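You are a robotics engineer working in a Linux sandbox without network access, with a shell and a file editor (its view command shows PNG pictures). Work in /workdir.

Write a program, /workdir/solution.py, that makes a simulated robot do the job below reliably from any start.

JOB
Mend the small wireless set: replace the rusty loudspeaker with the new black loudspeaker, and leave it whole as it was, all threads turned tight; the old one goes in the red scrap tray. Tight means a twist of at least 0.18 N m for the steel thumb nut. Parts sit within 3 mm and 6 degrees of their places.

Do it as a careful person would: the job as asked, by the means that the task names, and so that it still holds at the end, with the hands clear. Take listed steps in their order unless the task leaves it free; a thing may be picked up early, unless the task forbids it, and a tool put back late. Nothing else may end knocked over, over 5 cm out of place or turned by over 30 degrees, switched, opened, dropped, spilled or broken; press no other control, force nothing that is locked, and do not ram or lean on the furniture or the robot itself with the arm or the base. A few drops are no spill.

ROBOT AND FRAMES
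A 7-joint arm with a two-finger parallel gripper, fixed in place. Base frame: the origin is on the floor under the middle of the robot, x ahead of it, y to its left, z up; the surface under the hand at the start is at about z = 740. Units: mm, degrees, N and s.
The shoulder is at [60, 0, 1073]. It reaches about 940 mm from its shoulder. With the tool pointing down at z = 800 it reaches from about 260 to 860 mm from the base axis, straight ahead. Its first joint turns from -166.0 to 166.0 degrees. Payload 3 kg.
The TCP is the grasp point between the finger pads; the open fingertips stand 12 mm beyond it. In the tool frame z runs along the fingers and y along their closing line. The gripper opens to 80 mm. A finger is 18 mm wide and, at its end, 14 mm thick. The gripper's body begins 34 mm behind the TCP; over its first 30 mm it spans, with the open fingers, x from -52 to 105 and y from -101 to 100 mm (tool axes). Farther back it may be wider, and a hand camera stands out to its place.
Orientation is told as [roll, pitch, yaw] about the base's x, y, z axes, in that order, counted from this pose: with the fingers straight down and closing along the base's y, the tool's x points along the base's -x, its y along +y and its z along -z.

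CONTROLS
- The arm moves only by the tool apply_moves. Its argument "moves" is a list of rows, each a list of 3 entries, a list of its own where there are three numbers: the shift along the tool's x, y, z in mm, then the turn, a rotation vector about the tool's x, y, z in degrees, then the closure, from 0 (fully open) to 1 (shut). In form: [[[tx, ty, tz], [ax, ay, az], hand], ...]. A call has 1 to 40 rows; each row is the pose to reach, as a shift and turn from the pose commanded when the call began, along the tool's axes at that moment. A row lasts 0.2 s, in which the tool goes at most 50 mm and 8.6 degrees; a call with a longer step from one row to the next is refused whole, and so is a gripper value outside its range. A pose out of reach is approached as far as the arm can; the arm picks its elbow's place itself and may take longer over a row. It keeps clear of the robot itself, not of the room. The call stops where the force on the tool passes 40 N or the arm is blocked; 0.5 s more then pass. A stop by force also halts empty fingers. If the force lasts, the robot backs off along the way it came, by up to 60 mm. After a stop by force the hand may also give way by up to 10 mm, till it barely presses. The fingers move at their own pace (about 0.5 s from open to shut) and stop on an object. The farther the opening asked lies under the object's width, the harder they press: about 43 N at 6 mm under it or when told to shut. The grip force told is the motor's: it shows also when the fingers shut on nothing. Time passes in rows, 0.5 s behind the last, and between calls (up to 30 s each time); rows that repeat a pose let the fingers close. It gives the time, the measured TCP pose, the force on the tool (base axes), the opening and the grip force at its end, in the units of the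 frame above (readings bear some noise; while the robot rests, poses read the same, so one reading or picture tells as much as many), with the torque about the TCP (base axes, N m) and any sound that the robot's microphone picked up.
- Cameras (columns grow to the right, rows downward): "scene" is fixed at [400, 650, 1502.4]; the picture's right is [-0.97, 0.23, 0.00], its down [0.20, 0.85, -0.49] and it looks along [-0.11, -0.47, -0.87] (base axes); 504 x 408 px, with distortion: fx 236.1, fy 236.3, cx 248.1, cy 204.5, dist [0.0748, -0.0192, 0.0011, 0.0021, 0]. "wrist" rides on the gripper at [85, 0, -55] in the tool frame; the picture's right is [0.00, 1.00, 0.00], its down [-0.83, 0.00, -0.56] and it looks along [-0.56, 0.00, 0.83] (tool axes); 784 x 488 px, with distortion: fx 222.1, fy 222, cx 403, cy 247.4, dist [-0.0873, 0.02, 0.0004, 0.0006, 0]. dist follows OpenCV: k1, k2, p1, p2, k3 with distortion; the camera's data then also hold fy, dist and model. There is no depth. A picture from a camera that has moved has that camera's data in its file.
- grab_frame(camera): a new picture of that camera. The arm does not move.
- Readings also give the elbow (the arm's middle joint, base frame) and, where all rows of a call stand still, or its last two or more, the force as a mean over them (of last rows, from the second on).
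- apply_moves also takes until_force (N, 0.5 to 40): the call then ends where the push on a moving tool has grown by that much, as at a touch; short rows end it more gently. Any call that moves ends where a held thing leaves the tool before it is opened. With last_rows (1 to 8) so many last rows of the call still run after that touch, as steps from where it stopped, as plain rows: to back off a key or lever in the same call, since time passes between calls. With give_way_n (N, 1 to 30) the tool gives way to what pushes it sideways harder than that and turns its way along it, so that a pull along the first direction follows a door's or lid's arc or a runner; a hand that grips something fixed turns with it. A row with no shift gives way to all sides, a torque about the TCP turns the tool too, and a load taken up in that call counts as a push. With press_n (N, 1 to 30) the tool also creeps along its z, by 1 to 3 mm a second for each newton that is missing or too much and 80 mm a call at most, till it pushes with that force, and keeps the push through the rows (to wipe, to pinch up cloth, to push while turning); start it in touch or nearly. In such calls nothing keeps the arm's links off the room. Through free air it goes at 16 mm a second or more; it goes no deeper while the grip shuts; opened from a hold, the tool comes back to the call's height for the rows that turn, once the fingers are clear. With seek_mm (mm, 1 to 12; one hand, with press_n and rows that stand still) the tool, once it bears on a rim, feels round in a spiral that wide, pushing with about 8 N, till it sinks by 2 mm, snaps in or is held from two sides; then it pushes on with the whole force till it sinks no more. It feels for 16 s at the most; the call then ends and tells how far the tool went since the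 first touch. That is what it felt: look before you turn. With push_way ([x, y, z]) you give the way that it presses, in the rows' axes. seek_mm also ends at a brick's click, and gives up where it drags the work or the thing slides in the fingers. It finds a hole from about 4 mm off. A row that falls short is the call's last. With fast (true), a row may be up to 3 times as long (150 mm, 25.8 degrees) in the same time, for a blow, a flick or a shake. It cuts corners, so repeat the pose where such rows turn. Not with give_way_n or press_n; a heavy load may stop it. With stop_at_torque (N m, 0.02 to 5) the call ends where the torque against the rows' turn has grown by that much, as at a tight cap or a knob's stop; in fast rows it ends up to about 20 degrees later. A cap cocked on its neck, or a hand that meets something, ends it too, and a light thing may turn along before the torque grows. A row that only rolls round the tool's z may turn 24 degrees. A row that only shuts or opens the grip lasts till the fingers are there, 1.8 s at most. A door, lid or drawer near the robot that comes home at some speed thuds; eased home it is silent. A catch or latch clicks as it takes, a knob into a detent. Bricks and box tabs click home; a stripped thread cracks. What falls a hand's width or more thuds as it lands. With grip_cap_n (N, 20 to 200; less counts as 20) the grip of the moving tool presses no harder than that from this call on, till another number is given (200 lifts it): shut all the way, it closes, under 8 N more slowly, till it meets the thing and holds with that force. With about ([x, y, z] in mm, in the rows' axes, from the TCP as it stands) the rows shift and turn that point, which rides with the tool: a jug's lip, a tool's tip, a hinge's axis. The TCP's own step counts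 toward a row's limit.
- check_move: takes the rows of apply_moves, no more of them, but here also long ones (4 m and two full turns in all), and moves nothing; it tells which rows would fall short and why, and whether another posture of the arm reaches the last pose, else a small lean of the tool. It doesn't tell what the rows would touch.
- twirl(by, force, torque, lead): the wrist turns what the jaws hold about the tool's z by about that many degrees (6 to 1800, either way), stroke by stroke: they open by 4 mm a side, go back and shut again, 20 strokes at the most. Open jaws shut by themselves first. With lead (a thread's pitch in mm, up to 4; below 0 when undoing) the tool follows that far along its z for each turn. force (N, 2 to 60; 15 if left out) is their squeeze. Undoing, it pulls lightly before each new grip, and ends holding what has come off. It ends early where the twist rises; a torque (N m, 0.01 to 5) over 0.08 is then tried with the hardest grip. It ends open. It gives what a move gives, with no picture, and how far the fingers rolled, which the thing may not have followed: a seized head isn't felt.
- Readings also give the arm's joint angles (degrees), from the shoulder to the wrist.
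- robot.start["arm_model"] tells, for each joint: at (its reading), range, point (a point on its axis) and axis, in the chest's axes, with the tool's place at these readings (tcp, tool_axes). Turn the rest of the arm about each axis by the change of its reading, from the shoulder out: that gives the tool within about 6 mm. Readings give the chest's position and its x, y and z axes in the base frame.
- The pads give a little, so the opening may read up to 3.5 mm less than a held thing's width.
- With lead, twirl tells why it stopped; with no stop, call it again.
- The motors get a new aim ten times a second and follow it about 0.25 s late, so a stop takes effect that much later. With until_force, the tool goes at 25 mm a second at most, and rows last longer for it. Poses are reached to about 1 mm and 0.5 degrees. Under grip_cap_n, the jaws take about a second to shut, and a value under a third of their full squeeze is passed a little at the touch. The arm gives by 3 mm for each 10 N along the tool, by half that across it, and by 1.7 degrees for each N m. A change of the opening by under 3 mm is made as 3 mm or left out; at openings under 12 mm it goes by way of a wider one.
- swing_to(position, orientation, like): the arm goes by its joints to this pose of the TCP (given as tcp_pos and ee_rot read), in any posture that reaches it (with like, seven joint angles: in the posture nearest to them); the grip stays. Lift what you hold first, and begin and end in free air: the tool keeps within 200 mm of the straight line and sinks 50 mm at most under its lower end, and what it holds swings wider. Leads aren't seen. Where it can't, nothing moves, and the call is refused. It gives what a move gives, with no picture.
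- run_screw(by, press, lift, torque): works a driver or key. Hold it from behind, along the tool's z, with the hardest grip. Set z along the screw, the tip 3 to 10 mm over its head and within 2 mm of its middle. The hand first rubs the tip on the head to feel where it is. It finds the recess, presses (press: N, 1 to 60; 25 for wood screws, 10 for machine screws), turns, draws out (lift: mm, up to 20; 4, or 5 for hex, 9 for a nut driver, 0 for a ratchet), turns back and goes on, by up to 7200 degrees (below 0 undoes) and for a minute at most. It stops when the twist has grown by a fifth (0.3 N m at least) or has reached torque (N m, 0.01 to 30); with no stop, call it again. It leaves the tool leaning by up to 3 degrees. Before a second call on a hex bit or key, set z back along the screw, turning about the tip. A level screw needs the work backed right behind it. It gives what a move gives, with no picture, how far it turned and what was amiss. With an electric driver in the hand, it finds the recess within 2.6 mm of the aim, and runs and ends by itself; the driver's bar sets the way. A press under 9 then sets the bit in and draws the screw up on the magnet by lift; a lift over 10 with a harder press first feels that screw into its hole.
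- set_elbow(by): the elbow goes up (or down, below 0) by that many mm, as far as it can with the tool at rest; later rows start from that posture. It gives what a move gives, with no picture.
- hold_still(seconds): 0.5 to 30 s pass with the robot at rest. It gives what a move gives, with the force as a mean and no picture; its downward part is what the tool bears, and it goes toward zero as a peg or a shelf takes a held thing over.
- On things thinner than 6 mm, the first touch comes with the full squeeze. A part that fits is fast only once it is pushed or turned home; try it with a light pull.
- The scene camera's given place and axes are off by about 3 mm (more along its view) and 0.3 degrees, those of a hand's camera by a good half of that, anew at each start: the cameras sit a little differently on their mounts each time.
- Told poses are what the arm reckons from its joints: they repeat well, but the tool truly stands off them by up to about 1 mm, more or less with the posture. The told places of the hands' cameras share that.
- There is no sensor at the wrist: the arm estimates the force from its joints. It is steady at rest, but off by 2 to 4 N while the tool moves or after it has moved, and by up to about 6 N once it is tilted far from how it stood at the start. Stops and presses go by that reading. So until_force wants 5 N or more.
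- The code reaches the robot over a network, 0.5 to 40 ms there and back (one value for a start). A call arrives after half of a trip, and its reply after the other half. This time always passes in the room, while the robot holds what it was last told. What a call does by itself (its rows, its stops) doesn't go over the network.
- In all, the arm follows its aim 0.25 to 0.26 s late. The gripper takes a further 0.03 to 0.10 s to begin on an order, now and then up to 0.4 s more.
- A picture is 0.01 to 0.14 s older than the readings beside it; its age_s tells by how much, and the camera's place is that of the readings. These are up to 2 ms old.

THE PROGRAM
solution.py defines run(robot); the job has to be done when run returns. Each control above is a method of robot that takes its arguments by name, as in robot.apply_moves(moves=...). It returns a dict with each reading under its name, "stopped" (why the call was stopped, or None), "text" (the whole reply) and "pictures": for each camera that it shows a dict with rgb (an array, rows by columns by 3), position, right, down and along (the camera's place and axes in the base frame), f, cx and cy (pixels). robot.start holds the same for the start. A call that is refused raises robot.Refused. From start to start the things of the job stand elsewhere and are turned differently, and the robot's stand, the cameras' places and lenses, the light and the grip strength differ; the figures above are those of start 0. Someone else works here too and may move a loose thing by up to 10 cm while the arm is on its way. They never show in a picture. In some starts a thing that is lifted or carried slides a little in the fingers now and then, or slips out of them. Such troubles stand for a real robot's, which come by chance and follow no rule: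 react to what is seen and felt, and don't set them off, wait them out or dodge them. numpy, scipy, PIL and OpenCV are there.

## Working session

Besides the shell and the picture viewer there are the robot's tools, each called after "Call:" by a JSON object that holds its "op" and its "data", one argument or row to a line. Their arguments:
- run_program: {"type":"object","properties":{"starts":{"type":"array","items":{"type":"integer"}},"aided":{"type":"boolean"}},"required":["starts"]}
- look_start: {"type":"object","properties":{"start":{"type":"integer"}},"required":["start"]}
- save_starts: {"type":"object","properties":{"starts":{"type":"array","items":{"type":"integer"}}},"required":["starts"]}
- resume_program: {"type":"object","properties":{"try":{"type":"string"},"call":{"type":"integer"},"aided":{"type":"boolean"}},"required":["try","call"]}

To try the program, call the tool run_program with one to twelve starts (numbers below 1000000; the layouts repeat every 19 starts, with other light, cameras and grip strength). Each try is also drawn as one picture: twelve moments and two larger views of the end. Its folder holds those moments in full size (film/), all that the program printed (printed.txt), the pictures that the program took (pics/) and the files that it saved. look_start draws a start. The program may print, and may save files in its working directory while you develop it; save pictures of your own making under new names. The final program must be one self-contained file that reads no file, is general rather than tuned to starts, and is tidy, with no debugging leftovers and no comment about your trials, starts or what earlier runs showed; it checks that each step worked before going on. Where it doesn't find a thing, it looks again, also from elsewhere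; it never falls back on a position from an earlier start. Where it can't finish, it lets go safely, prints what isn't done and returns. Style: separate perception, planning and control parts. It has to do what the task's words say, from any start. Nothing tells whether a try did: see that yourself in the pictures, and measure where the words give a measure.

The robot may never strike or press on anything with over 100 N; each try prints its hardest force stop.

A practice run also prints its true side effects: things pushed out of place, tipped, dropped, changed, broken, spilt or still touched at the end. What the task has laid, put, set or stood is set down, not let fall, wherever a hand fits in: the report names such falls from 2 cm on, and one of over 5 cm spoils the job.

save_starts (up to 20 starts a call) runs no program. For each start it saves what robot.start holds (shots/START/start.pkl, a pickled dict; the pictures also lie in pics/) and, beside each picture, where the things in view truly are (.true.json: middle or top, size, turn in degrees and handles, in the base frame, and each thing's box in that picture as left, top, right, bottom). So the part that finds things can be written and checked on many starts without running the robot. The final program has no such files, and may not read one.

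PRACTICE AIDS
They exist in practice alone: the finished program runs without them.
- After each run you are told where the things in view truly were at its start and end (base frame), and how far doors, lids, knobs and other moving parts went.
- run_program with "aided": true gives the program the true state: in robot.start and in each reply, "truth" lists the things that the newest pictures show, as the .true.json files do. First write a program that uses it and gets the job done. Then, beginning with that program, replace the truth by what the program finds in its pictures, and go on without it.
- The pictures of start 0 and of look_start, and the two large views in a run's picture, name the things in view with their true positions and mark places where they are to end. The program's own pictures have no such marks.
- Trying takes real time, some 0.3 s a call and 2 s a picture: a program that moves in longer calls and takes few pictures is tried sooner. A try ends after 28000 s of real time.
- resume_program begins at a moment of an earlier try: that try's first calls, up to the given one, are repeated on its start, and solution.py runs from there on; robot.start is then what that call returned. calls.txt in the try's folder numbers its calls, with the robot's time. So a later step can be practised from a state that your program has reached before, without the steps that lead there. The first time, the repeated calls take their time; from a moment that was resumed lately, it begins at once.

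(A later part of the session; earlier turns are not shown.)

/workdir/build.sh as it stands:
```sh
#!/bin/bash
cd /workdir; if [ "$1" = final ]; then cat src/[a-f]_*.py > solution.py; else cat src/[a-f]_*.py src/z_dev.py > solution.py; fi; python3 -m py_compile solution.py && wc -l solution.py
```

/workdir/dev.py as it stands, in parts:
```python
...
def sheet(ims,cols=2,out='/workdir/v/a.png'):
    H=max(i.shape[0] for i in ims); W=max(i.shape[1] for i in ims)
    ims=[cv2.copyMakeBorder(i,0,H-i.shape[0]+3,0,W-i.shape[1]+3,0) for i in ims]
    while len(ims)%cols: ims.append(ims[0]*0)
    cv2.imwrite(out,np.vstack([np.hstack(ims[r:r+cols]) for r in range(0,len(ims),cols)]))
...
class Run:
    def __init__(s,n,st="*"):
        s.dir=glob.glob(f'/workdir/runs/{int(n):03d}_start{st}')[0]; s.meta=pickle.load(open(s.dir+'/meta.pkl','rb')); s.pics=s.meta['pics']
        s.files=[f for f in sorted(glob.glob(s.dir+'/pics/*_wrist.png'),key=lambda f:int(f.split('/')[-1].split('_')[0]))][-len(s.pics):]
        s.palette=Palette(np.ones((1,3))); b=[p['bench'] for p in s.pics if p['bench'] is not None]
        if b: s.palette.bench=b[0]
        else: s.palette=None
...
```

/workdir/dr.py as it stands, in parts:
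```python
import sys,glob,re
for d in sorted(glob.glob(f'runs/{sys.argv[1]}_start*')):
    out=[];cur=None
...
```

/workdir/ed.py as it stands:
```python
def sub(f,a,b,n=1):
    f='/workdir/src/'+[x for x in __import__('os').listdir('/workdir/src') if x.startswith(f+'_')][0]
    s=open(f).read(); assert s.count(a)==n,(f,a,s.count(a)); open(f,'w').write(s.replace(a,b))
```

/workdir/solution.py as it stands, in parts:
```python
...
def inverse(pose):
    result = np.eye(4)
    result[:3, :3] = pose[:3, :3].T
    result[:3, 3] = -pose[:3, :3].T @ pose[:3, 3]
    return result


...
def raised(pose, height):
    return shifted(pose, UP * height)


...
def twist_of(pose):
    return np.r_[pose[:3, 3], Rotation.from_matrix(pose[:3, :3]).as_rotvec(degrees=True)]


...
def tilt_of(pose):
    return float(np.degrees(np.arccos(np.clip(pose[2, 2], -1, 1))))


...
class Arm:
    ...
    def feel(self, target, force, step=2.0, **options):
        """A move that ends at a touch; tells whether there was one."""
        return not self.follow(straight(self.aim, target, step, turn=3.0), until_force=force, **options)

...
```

```bash
cd /workdir; for s in 106 110 113 114 115 116 117 118 119 120; do echo -n "$s:$(grep -c 'reach again' runs/046_start$s/steps.log) "; done; echo; grep -v "settle\|  cab" runs/046_start116/steps.log | grep -B22 -A6 "could not be" | head -64 | cut -c1-150
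```

```text
106:5 110:30 113:10 114:19 115:26 116:30 117:18 118:15 119:31 120:25 
[204 t432 p52]  loose thumb nut True 0.92/92 [675.57 -57.41 755.  ] err[0.6 0.6 0.5] dyaw0.0 tilt180.0/180
[204 t432 p52] TUMBLE 84:180/180
[204 t432 p52] TAKE thumb nut
[208 t454 p53]  loose thumb nut True 0.91/80 [675.96 -57.77 755.  ] err[1.  0.2 0.5] dyaw0.0 tilt180.0/180
[208 t454 p53] !reach again thumb nut [676. -58. 755.]
[210 t460 p54]  loose thumb nut True 0.90/82 [675.9  -57.73 755.  ] err[0.9 0.3 0.5] dyaw0.0 tilt180.0/180
[210 t460 p54] !reach again thumb nut [676. -58. 755.]
[212 t466 p55]  loose thumb nut True 0.91/82 [675.93 -57.72 755.  ] err[0.9 0.3 0.5] dyaw0.0 tilt180.0/180
[214 t472 p56]  loose thumb nut True 0.87/77 [675.79 -57.8  755.  ] err[0.8 0.2 0.5] dyaw0.0 tilt180.0/180
[214 t472 p56] !reach again thumb nut [676. -58. 755.]
[216 t479 p57]  loose thumb nut True 0.91/81 [675.85 -57.73 755.  ] err[0.8 0.3 0.5] dyaw0.0 tilt180.0/180
[218 t485 p58]  loose thumb nut True 0.86/78 [675.42 -57.83 755.  ] err[0.4 0.2 0.5] dyaw0.0 tilt180.0/180
[218 t485 p58] !reach again thumb nut [675. -58. 755.]
[220 t492 p59]  loose thumb nut True 0.95/81 [675.7 -57.8 755. ] err[0.7 0.2 0.5] dyaw0.0 tilt180.0/180
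[220 t492 p59] !reach again thumb nut [676. -58. 755.]
[222 t498 p60]  loose thumb nut True 0.92/82 [675.9  -57.65 755.  ] err[0.9 0.3 0.5] dyaw0.0 tilt180.0/180
[222 t498 p60] !reach again thumb nut [676. -58. 755.]
[224 t504 p61]  loose thumb nut True 0.92/80 [675.89 -57.6  755.  ] err[0.9 0.4 0.5] dyaw0.0 tilt180.0/180
[224 t504 p61] !reach again thumb nut [676. -58. 755.]
[226 t510 p62]  loose thumb nut True 0.92/81 [675.89 -57.59 755.  ] err[0.9 0.4 0.5] dyaw0.0 tilt180.0/180
[228 t517 p63]  loose thumb nut True 0.85/76 [675.46 -57.74 755.  ] err[0.5 0.3 0.5] dyaw0.0 tilt180.0/180
[228 t517 p63] !reach again thumb nut [675. -58. 755.]
[228 t517 p63] !TROUBLE the thumb nut could not be gripped [678.4, -61.1, 785.7]
[228 t517 p63] REGROUP thumb nut
[230 t529 p63] SEARCH thumb nut
[234 t532 p64]  loose thumb nut True 0.83/102 [675.42 -57.41 755.  ] err[0.4 0.6 0.5] dyaw0.0 tilt180.0/180
[234 t532 p64] TAKE thumb nut
[238 t553 p65]  loose thumb nut True 0.92/81 [675.84 -57.71 755.  ] err[0.8 0.3 0.5] dyaw0.0 tilt180.0/180
[238 t553 p65] !reach again thumb nut [676. -58. 755.]
[240 t559 p66]  loose thumb nut True 0.92/80 [675.79 -57.69 755.  ] err[0.8 0.3 0.5] dyaw0.0 tilt180.0/180
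[240 t559 p66] !reach again thumb nut [676. -58. 755.]
[242 t565 p67]  loose thumb nut True 0.92/82 [675.78 -57.7  755.  ] err[0.8 0.3 0.5] dyaw0.0 tilt180.0/180
[244 t571 p68]  loose thumb nut True 0.88/76 [675.67 -57.86 755.  ] err[0.7 0.1 0.5] dyaw0.0 tilt180.0/180
[244 t571 p68] !reach again thumb nut [676. -58. 755.]
[246 t578 p69]  loose thumb nut True 0.91/80 [675.87 -57.65 755.  ] err[0.9 0.3 0.5] dyaw0.0 tilt180.0/180
[248 t584 p70]  loose thumb nut True 0.86/76 [675.55 -57.69 755.  ] err[0.6 0.3 0.5] dyaw0.0 tilt180.0/180
[248 t584 p70] !reach again thumb nut [676. -58. 755.]
[250 t591 p71]  loose thumb nut True 0.93/80 [675.96 -57.68 755.  ] err[1.  0.3 0.5] dyaw0.0 tilt180.0/180
[252 t598 p72]  loose thumb nut True 0.88/77 [675.76 -57.83 755.  ] err[0.8 0.2 0.5] dyaw0.0 tilt180.0/180
[252 t598 p72] !reach again thumb nut [676. -58. 755.]
[254 t604 p73]  loose thumb nut True 0.93/81 [675.84 -57.57 755.  ] err[0.8 0.4 0.5] dyaw0.0 tilt180.0/180
[254 t604 p73] !reach again thumb nut [676. -58. 755.]
[256 t610 p74]  loose thumb nut True 0.92/81 [675.86 -57.58 755.  ] err[0.9 0.4 0.5] dyaw0.0 tilt180.0/180
[258 t617 p75]  loose thumb nut True 0.86/76 [675.52 -57.95 755.  ] err[0.5 0.1 0.5] dyaw0.0 tilt180.0/180
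[258 t617 p75] !reach again thumb nut [676. -58. 755.]
[260 t624 p76]  loose thumb nut True 0.95/81 [675.75 -57.54 755.  ] err[0.7 0.5 0.5] dyaw0.0 tilt180.0/180
[262 t630 p77]  loose thumb nut True 0.86/76 [675.63 -57.75 755.  ] err[0.6 0.2 0.5] dyaw0.0 tilt180.0/180
[262 t630 p77] !reach again thumb nut [676. -58. 755.]
[262 t630 p77] !TROUBLE the thumb nut could not be gripped [678.1, -61.5, 785.5]
[262 t630 p77] REGROUP thumb nut
[264 t642 p77] SEARCH thumb nut
[268 t646 p78]  loose thumb nut True 0.86/101 [675.61 -57.12 755.  ] err[0.6 0.9 0.5] dyaw0.0 tilt180.0/180
[268 t646 p78] TAKE thumb nut
[272 t669 p79]  loose thumb nut True 0.92/82 [675.83 -57.73 755.  ] err[0.8 0.3 0.5] dyaw0.0 tilt180.0/180
[274 t675 p80]  loose thumb nut True 0.81/76 [675.51 -57.96 755.  ] err[0.5 0.  0.5] dyaw0.0 tilt180.0/180
```

```bash
cd /workdir; python3 - <<'E'
from ed import sub
sub('f','''            change = twist_of(inverse(planned) @ part.pose)
            if arm.aim is not viewpoint or np.linalg.norm(change[:3]) > 8 or np.linalg.norm(change[3:]) > 6:
''','''            change = inverse(planned) @ part.pose
            turn = tilt_of(change) if part.small else np.linalg.norm(twist_of(change)[3:])
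            if arm.aim is not viewpoint or np.linalg.norm(change[:3, 3]) > 8 or turn > 6:
''')
sub('f','''            arm.feel(raised(tool, -5), 5, step=1.5)
''','''            arm.feel(raised(tool, -5), 5, step=1.0)
''')
E
grep -v "settle\|  cab" runs/046_start*/steps.log | grep -B2 "reach again" | grep "loose" | grep -v "tilt180.0/180" | awk '{print $NF}' | sort | uniq -c; ./build.sh final; cp solution.py final_v2.py; python3 -m pyflakes solution.py 2>/dev/null | head
```

```text
     80 ]
     32 tilt0.0/0
      5 tilt50.0/47
     10 tilt90.0/90
2285 solution.py
```

Call:
{"op": "run_program", "data": {
  "starts": [300,301,302,303,304,305,306,307,308,309,310,311]
}}

```text
start 300: the program ran to its end; ended at 1103 s after 709 calls; force stops 0; side effects: none; picture: runs/047_start300/film.png
truly, at the start (base frame, mm): midget radio cabinet middle [506.0, 361.0, 798.0], turned -42.0 degrees; new black loudspeaker middle [293.0, 507.0, 764.0], turned 162.0 degrees; midget back cover middle [511.0, 366.0, 848.0], turned -42.0 degrees; steel thumb nut middle [458.0, 414.0, 848.0], turned -42.0 degrees; steel thumb nut middle [565.0, 318.0, 848.0], turned -42.0 degrees; red scrap tray top [434.0, 663.0, 744.0], turned 135.0 degrees
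truly, at the end (base frame, mm): midget radio cabinet middle [505.0, 356.0, 798.0], turned -42.0 degrees; midget back cover middle [509.0, 361.0, 848.0], turned -42.0 degrees; steel thumb nut middle [456.0, 409.0, 848.0], turned 84.0 degrees; steel thumb nut middle [563.0, 313.0, 848.0], turned -145.0 degrees; rusty loudspeaker middle [432.0, 663.0, 768.0], turned -15.0 degrees; red scrap tray top [434.0, 663.0, 744.0], turned 135.0 degrees; red scrap tray middle [434.0, 663.0, 754.0], turned -45.0 degrees; radio leaflet middle [840.0, 519.0, 873.0], turned -49.0 degrees
The set is mended.

start 301: the program ran to its end; ended at 927 s after 625 calls; force stops 0; side effects: none; picture: runs/047_start301/film.png
truly, at the start (base frame, mm): midget radio cabinet middle [609.0, 333.0, 798.0], turned -75.0 degrees; new black loudspeaker middle [361.0, 544.0, 764.0], turned -76.0 degrees; midget back cover middle [616.0, 335.0, 848.0], turned -75.0 degrees; steel thumb nut middle [597.0, 405.0, 848.0], turned -75.0 degrees; steel thumb nut middle [634.0, 265.0, 848.0], turned -75.0 degrees; red scrap tray top [540.0, 699.0, 744.0], turned 135.0 degrees
truly, at the end (base frame, mm): midget radio cabinet middle [614.0, 334.0, 798.0], turned -76.0 degrees; midget back cover middle [622.0, 336.0, 848.0], turned -76.0 degrees; steel thumb nut middle [604.0, 406.0, 848.0], turned 26.0 degrees; steel thumb nut middle [639.0, 266.0, 848.0], turned 24.0 degrees; rusty loudspeaker middle [537.0, 695.0, 768.0], turned 113.0 degrees; red scrap tray top [540.0, 699.0, 744.0], turned 135.0 degrees; radio leaflet middle [832.0, 532.0, 873.0], turned -40.0 degrees; red scrap tray middle [540.0, 699.0, 754.0], turned -45.0 degrees
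The set is mended.

start 302: the program ran to its end; ended at 919 s after 629 calls; force stops 0; side effects: none; picture: runs/047_start302/film.png
truly, at the start (base frame, mm): midget radio cabinet middle [575.0, 318.0, 798.0], turned 2.0 degrees; new black loudspeaker middle [331.0, 460.0, 764.0], turned -62.0 degrees; midget back cover middle [575.0, 325.0, 848.0], turned 2.0 degrees; steel thumb nut middle [503.0, 323.0, 848.0], turned 2.0 degrees; steel thumb nut middle [647.0, 327.0, 848.0], turned 2.0 degrees; red scrap tray top [450.0, 602.0, 744.0], turned -146.0 degrees; red scrap tray middle [450.0, 602.0, 754.0], turned 34.0 degrees
truly, at the end (base frame, mm): midget radio cabinet middle [567.0, 315.0, 798.0], turned 1.0 degrees; midget back cover middle [566.0, 323.0, 848.0], turned 1.0 degrees; steel thumb nut middle [495.0, 321.0, 848.0], turned 158.0 degrees; steel thumb nut middle [639.0, 324.0, 848.0], turned 121.0 degrees; rusty loudspeaker middle [450.0, 605.0, 768.0], turned 29.0 degrees; red scrap tray top [450.0, 602.0, 744.0], turned -146.0 degrees; red scrap tray middle [450.0, 602.0, 754.0], turned 34.0 degrees; radio leaflet middle [812.0, 589.0, 873.0], turned -50.0 degrees
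The set is mended.

start 303: the program ran to its end; ended at 922 s after 636 calls; force stops 0; side effects: none; picture: runs/047_start303/film.png
truly, at the start (base frame, mm): midget radio cabinet middle [706.0, 237.0, 798.0], turned -13.0 degrees; new black loudspeaker middle [383.0, 463.0, 764.0], turned -152.0 degrees; midget back cover middle [707.0, 244.0, 848.0], turned -13.0 degrees; steel thumb nut middle [637.0, 260.0, 848.0], turned -13.0 degrees; steel thumb nut middle [777.0, 227.0, 848.0], turned -13.0 degrees; red scrap tray top [505.0, 663.0, 744.0], turned 135.0 degrees; red scrap tray middle [505.0, 663.0, 754.0], turned -45.0 degrees
truly, at the end (base frame, mm): midget radio cabinet middle [702.0, 229.0, 798.0], turned -14.0 degrees; midget back cover middle [703.0, 236.0, 848.0], turned -14.0 degrees; steel thumb nut middle [634.0, 253.0, 848.0], turned 74.0 degrees; steel thumb nut middle [773.0, 218.0, 848.0], turned 105.0 degrees; rusty loudspeaker middle [501.0, 658.0, 768.0], turned 134.0 degrees; red scrap tray top [505.0, 663.0, 744.0], turned 135.0 degrees; radio leaflet middle [849.0, 478.0, 873.0], turned -45.0 degrees; silver valve screen middle [914.0, 26.0, 771.0], turned -45.0 degrees; silver valve screen middle [968.0, 80.0, 771.0], turned -45.0 degrees; grey valve middle [998.0, -8.0, 783.0], turned -35.0 degrees; cream tuning drum middle [953.0, -54.0, 758.0], turned -45.0 degrees; glass valve middle [1044.0, 37.0, 792.0], turned -60.0 degrees
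The set is mended.

start 304: the program ran to its end; ended at 933 s after 639 calls; force stops 0; side effects: none; picture: runs/047_start304/film.png
truly, at the start (base frame, mm): midget radio cabinet middle [706.0, 221.0, 798.0], turned -103.0 degrees; new black loudspeaker middle [451.0, 429.0, 764.0], turned -24.0 degrees; midget back cover middle [713.0, 219.0, 848.0], turned -103.0 degrees; steel thumb nut middle [729.0, 289.0, 848.0], turned -103.0 degrees; steel thumb nut middle [698.0, 149.0, 848.0], turned -103.0 degrees; red scrap tray top [576.0, 593.0, 744.0], turned 135.0 degrees; folded blue t-shirt middle [343.0, 779.0, 769.0], turned -44.0 degrees
truly, at the end (base frame, mm): midget radio cabinet middle [707.0, 221.0, 798.0], turned -102.0 degrees; midget back cover middle [715.0, 220.0, 848.0], turned -102.0 degrees; steel thumb nut middle [729.0, 290.0, 848.0], turned 26.0 degrees; steel thumb nut middle [699.0, 149.0, 848.0], turned -15.0 degrees; rusty loudspeaker middle [576.0, 595.0, 768.0], turned 79.0 degrees; red scrap tray top [576.0, 593.0, 744.0], turned 135.0 degrees; radio leaflet middle [941.0, 381.0, 873.0], turned -43.0 degrees; silver valve screen middle [985.0, -45.0, 771.0], turned -45.0 degrees; silver valve screen middle [1039.0, 9.0, 771.0], turned -45.0 degrees; red scrap tray middle [576.0, 593.0, 754.0], turned -45.0 degrees
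The set is mended.

start 305: the program ran to its end; ended at 933 s after 636 calls; force stops 0; side effects: none; picture: runs/047_start305/film.png
truly, at the start (base frame, mm): midget radio cabinet middle [604.0, 246.0, 798.0], turned -93.0 degrees; new black loudspeaker middle [407.0, 449.0, 764.0], turned -86.0 degrees; midget back cover middle [612.0, 245.0, 848.0], turned -93.0 degrees; steel thumb nut middle [616.0, 317.0, 848.0], turned -93.0 degrees; steel thumb nut middle [607.0, 173.0, 848.0], turned -93.0 degrees; red scrap tray top [576.0, 593.0, 744.0], turned 135.0 degrees; folded blue t-shirt middle [343.0, 779.0, 769.0], turned -44.0 degrees; folded blue t-shirt middle [346.0, 786.0, 749.0], turned -46.0 degrees
truly, at the end (base frame, mm): midget radio cabinet middle [592.0, 247.0, 798.0], turned -90.0 degrees; midget back cover middle [599.0, 247.0, 848.0], turned -90.0 degrees; steel thumb nut middle [600.0, 319.0, 848.0], turned 1.0 degrees; steel thumb nut middle [599.0, 175.0, 848.0], turned 34.0 degrees; rusty loudspeaker middle [574.0, 592.0, 768.0], turned 78.0 degrees; red scrap tray top [576.0, 593.0, 744.0], turned 135.0 degrees; red scrap tray middle [576.0, 593.0, 754.0], turned -45.0 degrees; radio leaflet middle [947.0, 434.0, 873.0], turned -57.0 degrees
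The set is mended.

start 306: the program ran to its end; ended at 910 s after 636 calls; force stops 0; side effects: none; picture: runs/047_start306/film.png
truly, at the start (base frame, mm): midget radio cabinet middle [648.0, 245.0, 798.0], turned -81.0 degrees; new black loudspeaker middle [414.0, 383.0, 764.0], turned -72.0 degrees; midget back cover middle [655.0, 246.0, 848.0], turned -81.0 degrees; steel thumb nut middle [645.0, 318.0, 848.0], turned -81.0 degrees; steel thumb nut middle [666.0, 175.0, 848.0], turned -81.0 degrees; red scrap tray top [540.0, 557.0, 744.0], turned 135.0 degrees
truly, at the end (base frame, mm): midget radio cabinet middle [636.0, 243.0, 798.0], turned -80.0 degrees; midget back cover middle [643.0, 245.0, 848.0], turned -79.0 degrees; steel thumb nut middle [630.0, 315.0, 848.0], turned -72.0 degrees; steel thumb nut middle [656.0, 173.0, 848.0], turned -27.0 degrees; rusty loudspeaker middle [539.0, 559.0, 768.0], turned -39.0 degrees; red scrap tray top [540.0, 557.0, 744.0], turned 135.0 degrees; radio leaflet middle [931.0, 403.0, 873.0], turned -50.0 degrees; red scrap tray middle [540.0, 557.0, 754.0], turned -45.0 degrees
The set is mended.

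start 307: the program ran to its end; ended at 1103 s after 713 calls; force stops 0; side effects: none; picture: runs/047_start307/film.png
truly, at the start (base frame, mm): midget radio cabinet middle [607.0, 414.0, 798.0], turned -52.0 degrees; new black loudspeaker middle [331.0, 467.0, 764.0], turned 104.0 degrees; midget back cover middle [613.0, 419.0, 848.0], turned -52.0 degrees; steel thumb nut middle [568.0, 475.0, 848.0], turned -52.0 degrees; steel thumb nut middle [658.0, 363.0, 848.0], turned -52.0 degrees; red scrap tray top [505.0, 663.0, 744.0], turned 135.0 degrees
truly, at the end (base frame, mm): midget radio cabinet middle [610.0, 410.0, 798.0], turned -52.0 degrees; midget back cover middle [616.0, 414.0, 848.0], turned -52.0 degrees; steel thumb nut middle [572.0, 471.0, 848.0], turned 67.0 degrees; steel thumb nut middle [660.0, 357.0, 848.0], turned -102.0 degrees; rusty loudspeaker middle [501.0, 654.0, 768.0], turned 132.0 degrees; red scrap tray top [505.0, 663.0, 744.0], turned 135.0 degrees; radio leaflet middle [860.0, 548.0, 873.0], turned -47.0 degrees; red scrap tray middle [505.0, 663.0, 754.0], turned -45.0 degrees
The set is mended.

start 308: the program ran to its end; ended at 943 s after 662 calls; force stops 0; side effects: none; picture: runs/047_start308/film.png
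truly, at the start (base frame, mm): midget radio cabinet middle [679.0, 211.0, 798.0], turned -30.0 degrees; new black loudspeaker middle [447.0, 363.0, 764.0], turned 21.0 degrees; midget back cover middle [683.0, 217.0, 848.0], turned -30.0 degrees; steel thumb nut middle [620.0, 253.0, 848.0], turned -30.0 degrees; steel thumb nut middle [745.0, 181.0, 848.0], turned -30.0 degrees; red scrap tray top [540.0, 557.0, 744.0], turned 135.0 degrees; red scrap tray middle [540.0, 557.0, 754.0], turned -45.0 degrees
truly, at the end (base frame, mm): midget radio cabinet middle [680.0, 212.0, 798.0], turned -31.0 degrees; midget back cover middle [685.0, 218.0, 848.0], turned -31.0 degrees; steel thumb nut middle [622.0, 255.0, 848.0], turned 42.0 degrees; steel thumb nut middle [746.0, 181.0, 848.0], turned 91.0 degrees; rusty loudspeaker middle [543.0, 560.0, 768.0], turned -8.0 degrees; red scrap tray top [540.0, 557.0, 744.0], turned 135.0 degrees; radio leaflet middle [916.0, 443.0, 873.0], turned -50.0 degrees; red scrap tray middle [540.0, 557.0, 754.0], turned -45.0 degrees; silver valve screen middle [950.0, -80.0, 771.0], turned -45.0 degrees; silver valve screen middle [1003.0, -26.0, 771.0], turned -45.0 degrees
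The set is mended.

start 309: the program ran to its end; ended at 893 s after 607 calls; force stops 0; side effects: none; picture: runs/047_start309/film.png
truly, at the start (base frame, mm): midget radio cabinet middle [761.0, 230.0, 798.0], turned -69.0 degrees; new black loudspeaker middle [520.0, 330.0, 764.0], turned 130.0 degrees; midget back cover middle [768.0, 233.0, 848.0], turned -69.0 degrees; steel thumb nut middle [742.0, 300.0, 848.0], turned -69.0 degrees; steel thumb nut middle [794.0, 166.0, 848.0], turned -69.0 degrees; red scrap tray top [605.0, 527.0, 744.0], turned -119.0 degrees
truly, at the end (base frame, mm): midget radio cabinet middle [755.0, 231.0, 798.0], turned -67.0 degrees; midget back cover middle [762.0, 235.0, 848.0], turned -67.0 degrees; steel thumb nut middle [734.0, 300.0, 848.0], turned 61.0 degrees; steel thumb nut middle [789.0, 167.0, 848.0], turned 66.0 degrees; rusty loudspeaker middle [605.0, 527.0, 768.0], turned -45.0 degrees; red scrap tray top [605.0, 527.0, 744.0], turned -119.0 degrees; radio leaflet middle [1007.0, 482.0, 873.0], turned -37.0 degrees; red scrap tray middle [605.0, 527.0, 754.0], turned 61.0 degrees; silver valve screen middle [1056.0, -45.0, 771.0], turned -45.0 degrees
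The set is mended.

start 310: the program ran to its end; ended at 978 s after 654 calls; force stops 0; side effects: none; picture: runs/047_start310/film.png
truly, at the start (base frame, mm): midget radio cabinet middle [767.0, 210.0, 798.0], turned -68.0 degrees; new black loudspeaker middle [491.0, 286.0, 764.0], turned -113.0 degrees; midget back cover middle [773.0, 213.0, 848.0], turned -68.0 degrees; steel thumb nut middle [746.0, 280.0, 848.0], turned -68.0 degrees; steel thumb nut middle [800.0, 146.0, 848.0], turned -68.0 degrees; red scrap tray top [540.0, 557.0, 744.0], turned 135.0 degrees
truly, at the end (base frame, mm): midget radio cabinet middle [761.0, 212.0, 798.0], turned -68.0 degrees; midget back cover middle [768.0, 215.0, 848.0], turned -68.0 degrees; steel thumb nut middle [741.0, 281.0, 848.0], turned 58.0 degrees; steel thumb nut middle [796.0, 148.0, 848.0], turned 71.0 degrees; rusty loudspeaker middle [541.0, 559.0, 768.0], turned -26.0 degrees; red scrap tray top [540.0, 557.0, 744.0], turned 135.0 degrees; radio leaflet middle [932.0, 458.0, 873.0], turned -45.0 degrees; silver valve screen middle [1003.0, -26.0, 771.0], turned -45.0 degrees; silver valve screen middle [950.0, -80.0, 771.0], turned -45.0 degrees
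The set is mended.

start 311: the program ran to its end; ended at 925 s after 634 calls; force stops 0; side effects: none; picture: runs/047_start311/film.png
truly, at the start (base frame, mm): midget radio cabinet middle [771.0, 291.0, 798.0], turned -62.0 degrees; new black loudspeaker middle [405.0, 506.0, 764.0], turned -86.0 degrees; midget back cover middle [777.0, 295.0, 848.0], turned -62.0 degrees; steel thumb nut middle [743.0, 358.0, 848.0], turned -62.0 degrees; steel thumb nut middle [811.0, 231.0, 848.0], turned -62.0 degrees; red scrap tray top [576.0, 663.0, 744.0], turned 135.0 degrees
truly, at the end (base frame, mm): midget radio cabinet middle [763.0, 284.0, 798.0], turned -64.0 degrees; midget back cover middle [769.0, 287.0, 848.0], turned -64.0 degrees; steel thumb nut middle [738.0, 352.0, 848.0], turned 96.0 degrees; steel thumb nut middle [802.0, 223.0, 848.0], turned 111.0 degrees; rusty loudspeaker middle [572.0, 661.0, 768.0], turned -3.0 degrees; red scrap tray top [576.0, 663.0, 744.0], turned 135.0 degrees; radio leaflet middle [923.0, 542.0, 873.0], turned -38.0 degrees; silver valve screen middle [985.0, 26.0, 771.0], turned -45.0 degrees; silver valve screen middle [1039.0, 80.0, 771.0], turned -45.0 degrees
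The set is mended.
```

```bash
cd /workdir; cmp solution.py final_v2.py && echo same; sed -n 1,58p solution.py; grep -n -i "start [0-9]\|trial\|debug\|pickle\|open(\"\|truth\|TODO" solution.py; cat > endsheet.py <<'E'
import sys,glob,json,cv2,numpy as np
from dev import sheet
ims=[]
for d in sorted(glob.glob(f'runs/{sys.argv[1]}_start*')):
    f=sorted(glob.glob(d+'/film/*.png'))[-1]; im=cv2.imread(d+'/film.png'); h=im.shape[0]
    a=cv2.resize(im[600:,640:],None,fx=.6,fy=.6,interpolation=cv2.INTER_AREA)
    F=sorted(glob.glob(d+'/pics/*_wrist.png'),key=lambda f:int(f.split('/')[-1].split('_')[0]))
    a=np.clip(cv2.imread(F[-1])[20:400,150:640]*1.25,0,255).astype(np.uint8); a=cv2.resize(a,None,fx=.75,fy=.75,interpolation=cv2.INTER_AREA)
    cv2.putText(a,d[-3:],(3,18),0,.6,(0,255,255),2); ims.append(a)
sheet(ims,4)
E
python3 endsheet.py 047
```

```text
same
"""Replace the loudspeaker of the small wireless set.

The set is taken apart (two thumb nuts, back cover, shelf, two clamps), the
parts are parked on free table, the loudspeakers are swapped and everything is
put back in reverse order.  Units are mm, degrees and N; poses are 4 x 4
matrices in the base frame.

Sections: geometry, shapes, the scene, perception, planning, control, the job.
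"""
from functools import cached_property, lru_cache
from itertools import product

import cv2
import numpy as np
from scipy.spatial import ConvexHull
from scipy.spatial.transform import Rotation


# =============================================================================
# Geometry
# =============================================================================

UP = np.array([0.0, 0.0, 1.0])
FINGERS_DOWN = np.diag([-1.0, 1.0, -1.0, 1.0])


def frame(position=(0, 0, 0), yaw=0.0, pitch=0.0, roll=0.0):
    pose = np.eye(4)
    pose[:3, :3] = Rotation.from_euler("xyz", [roll, pitch, yaw], degrees=True).as_matrix()
    pose[:3, 3] = position
    return pose


def tool_frame(position, yaw, pitch=0.0, roll=0.0):
    return frame(position, yaw, pitch, roll) @ FINGERS_DOWN


def inverse(pose):
    result = np.eye(4)
    result[:3, :3] = pose[:3, :3].T
    result[:3, 3] = -pose[:3, :3].T @ pose[:3, 3]
    return result


def carry(pose, points):
    """Points given in the frame `pose`, expressed in its parent frame."""
    return np.asarray(points, float) @ pose[:3, :3].T + pose[:3, 3]


def shifted(pose, offset):
    result = pose.copy()
    result[:3, 3] += offset
    return result


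def raised(pose, height):
    return shifted(pose, UP * height)
```

View /workdir/v/a.png

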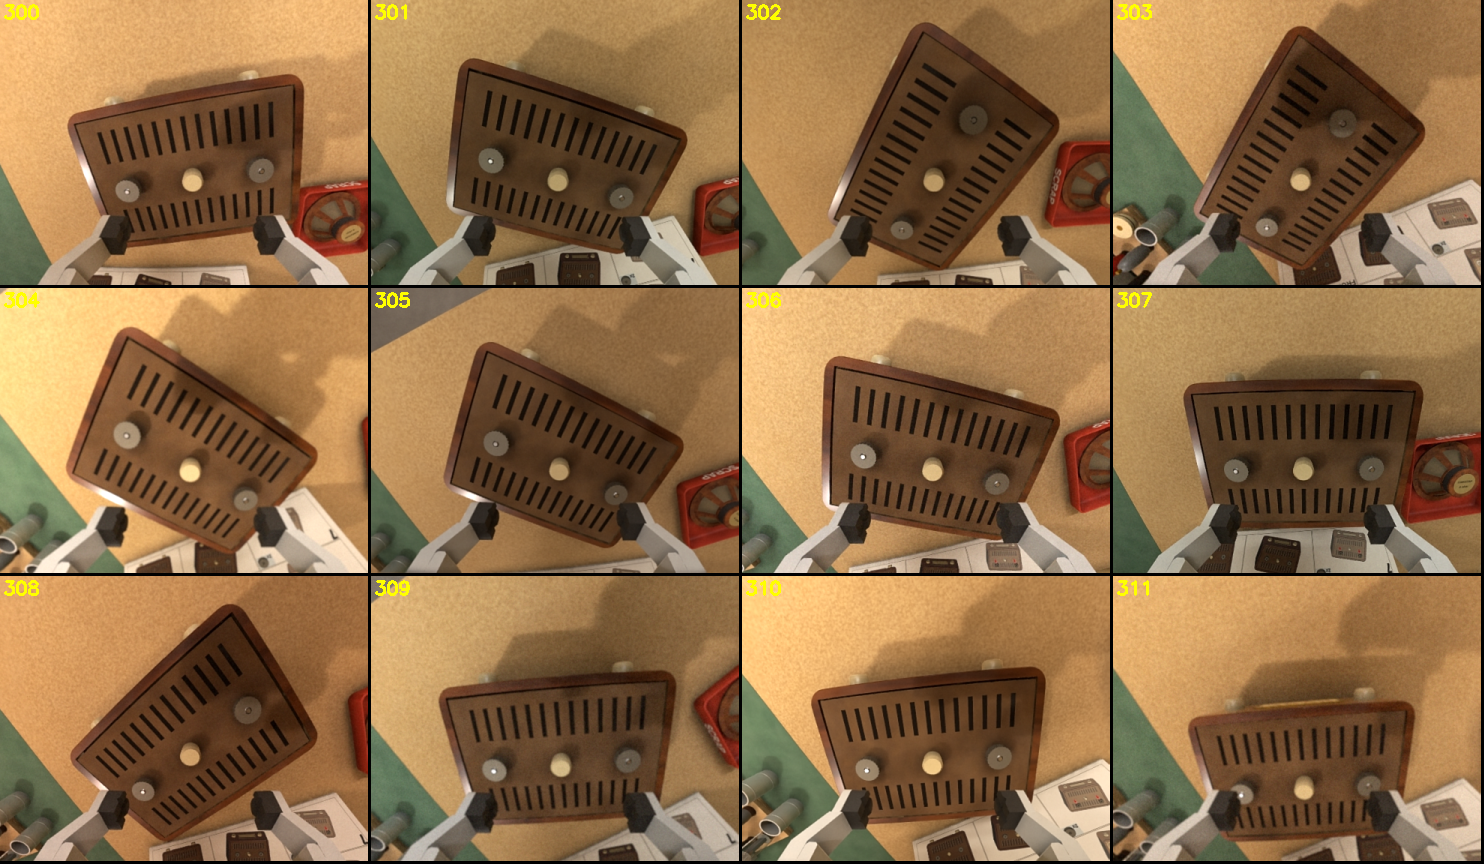

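```bash
cd /workdir && cmp solution.py final_v2.py && echo same && ls -d tries/047* 2>/dev/null | head -20; ls | head -80
```

```text
same
__pycache__
build.sh
calls.py
chk.py
dev.py
dr.py
e1.py
e2.py
e3.py
e4.py
e5.py
ed.py
endsheet.py
final_v1.py
final_v2.py
fit.py
geo.py
lg.sh
lib0.py
mont.py
old
pics
pr.py
pr2.py
q.py
runs
shots
solution.py
src
src_bak_043
src_bak_0710
start0
t1.py
t10.py
t2.py
t3.py
t4.py
t5.py
t6.py
t7.py
t8.py
t9.py
test.sh
tests
u1.py
u10.py
u11.py
u2.py
u3.py
u4.py
u5.py
u6.py
u7.py
u8.py
u9.py
ul.py
un.py
us.py
v
```

```bash
cd /workdir && cat ul.py; echo ------; cat us.py; echo ------; cat endsheet.py
```

```text
import sys,glob,json,numpy as np
d=glob.glob(f'runs/{sys.argv[1]}')[0]
C=[l.split() for l in open(d+'/calls.txt')]; G=[c for c in C if c[3]=='grab_frame']
F=sorted(glob.glob(d+'/pics/*_wrist.json'),key=lambda f:int(f.split('/')[-1].split('_')[0]))[-len(G):]
for k,(g,f) in enumerate(zip(G,F)):
    if k>=int(sys.argv[2]):
        j=json.load(open(f)); print(k,g[0],g[1],f.split('/')[-1][:-5],np.round(j['position']),np.round(j['along'],2))
------
import sys,glob,json,numpy as np,cv2
from dev import sheet
d=glob.glob(f'runs/{sys.argv[1]}')[0]
G=[c for c in (l.split() for l in open(d+'/calls.txt')) if c[3]=='grab_frame']
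F=sorted(glob.glob(d+'/pics/*_wrist.png'),key=lambda f:int(f.split('/')[-1].split('_')[0]))[-len(G):]
ims=[]
for k in eval(sys.argv[2]):
    im=cv2.imread(F[k])[110:380,290:520]; im=np.clip(im*1.3,0,255).astype(np.uint8); cv2.putText(im,f'{k} {G[k][1]}',(3,15),0,.5,(0,255,255),1); ims.append(im)
sheet(ims,6,sys.argv[3] if len(sys.argv)>3 else '/workdir/v/a.png')
------
import sys,glob,json,cv2,numpy as np
from dev import sheet
ims=[]
for d in sorted(glob.glob(f'runs/{sys.argv[1]}_start*')):
    f=sorted(glob.glob(d+'/film/*.png'))[-1]; im=cv2.imread(d+'/film.png'); h=im.shape[0]
    a=cv2.resize(im[600:,640:],None,fx=.6,fy=.6,interpolation=cv2.INTER_AREA)
    F=sorted(glob.glob(d+'/pics/*_wrist.png'),key=lambda f:int(f.split('/')[-1].split('_')[0]))
    a=np.clip(cv2.imread(F[-1])[20:400,150:640]*1.25,0,255).astype(np.uint8); a=cv2.resize(a,None,fx=.75,fy=.75,interpolation=cv2.INTER_AREA)
    cv2.putText(a,d[-3:],(3,18),0,.6,(0,255,255),2); ims.append(a)
sheet(ims,4)
```

```bash
cd /workdir && for s in 300 301 307; do echo "=== $s"; cat runs/047_start$s/printed.txt | head -60; done; echo; for s in 300 301 302 303 304 305 306 307 308 309 310 311; do echo $s $(wc -l < runs/047_start$s/calls.txt) $(grep -c grab_frame runs/047_start$s/calls.txt) $(grep -c twirl runs/047_start$s/calls.txt); done; ls runs/047_start300
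```

```text
=== 300
The set is mended.
=== 301
The set is mended.
=== 307
The set is mended.

300 709 151 0
301 625 136 0
302 629 138 0
303 636 136 0
304 639 138 0
305 636 139 0
306 636 136 0
307 713 152 0
308 662 136 0
309 607 134 0
310 654 143 0
311 634 137 0
calls.txt
film
film.png
pics
printed.txt
solution.py
```

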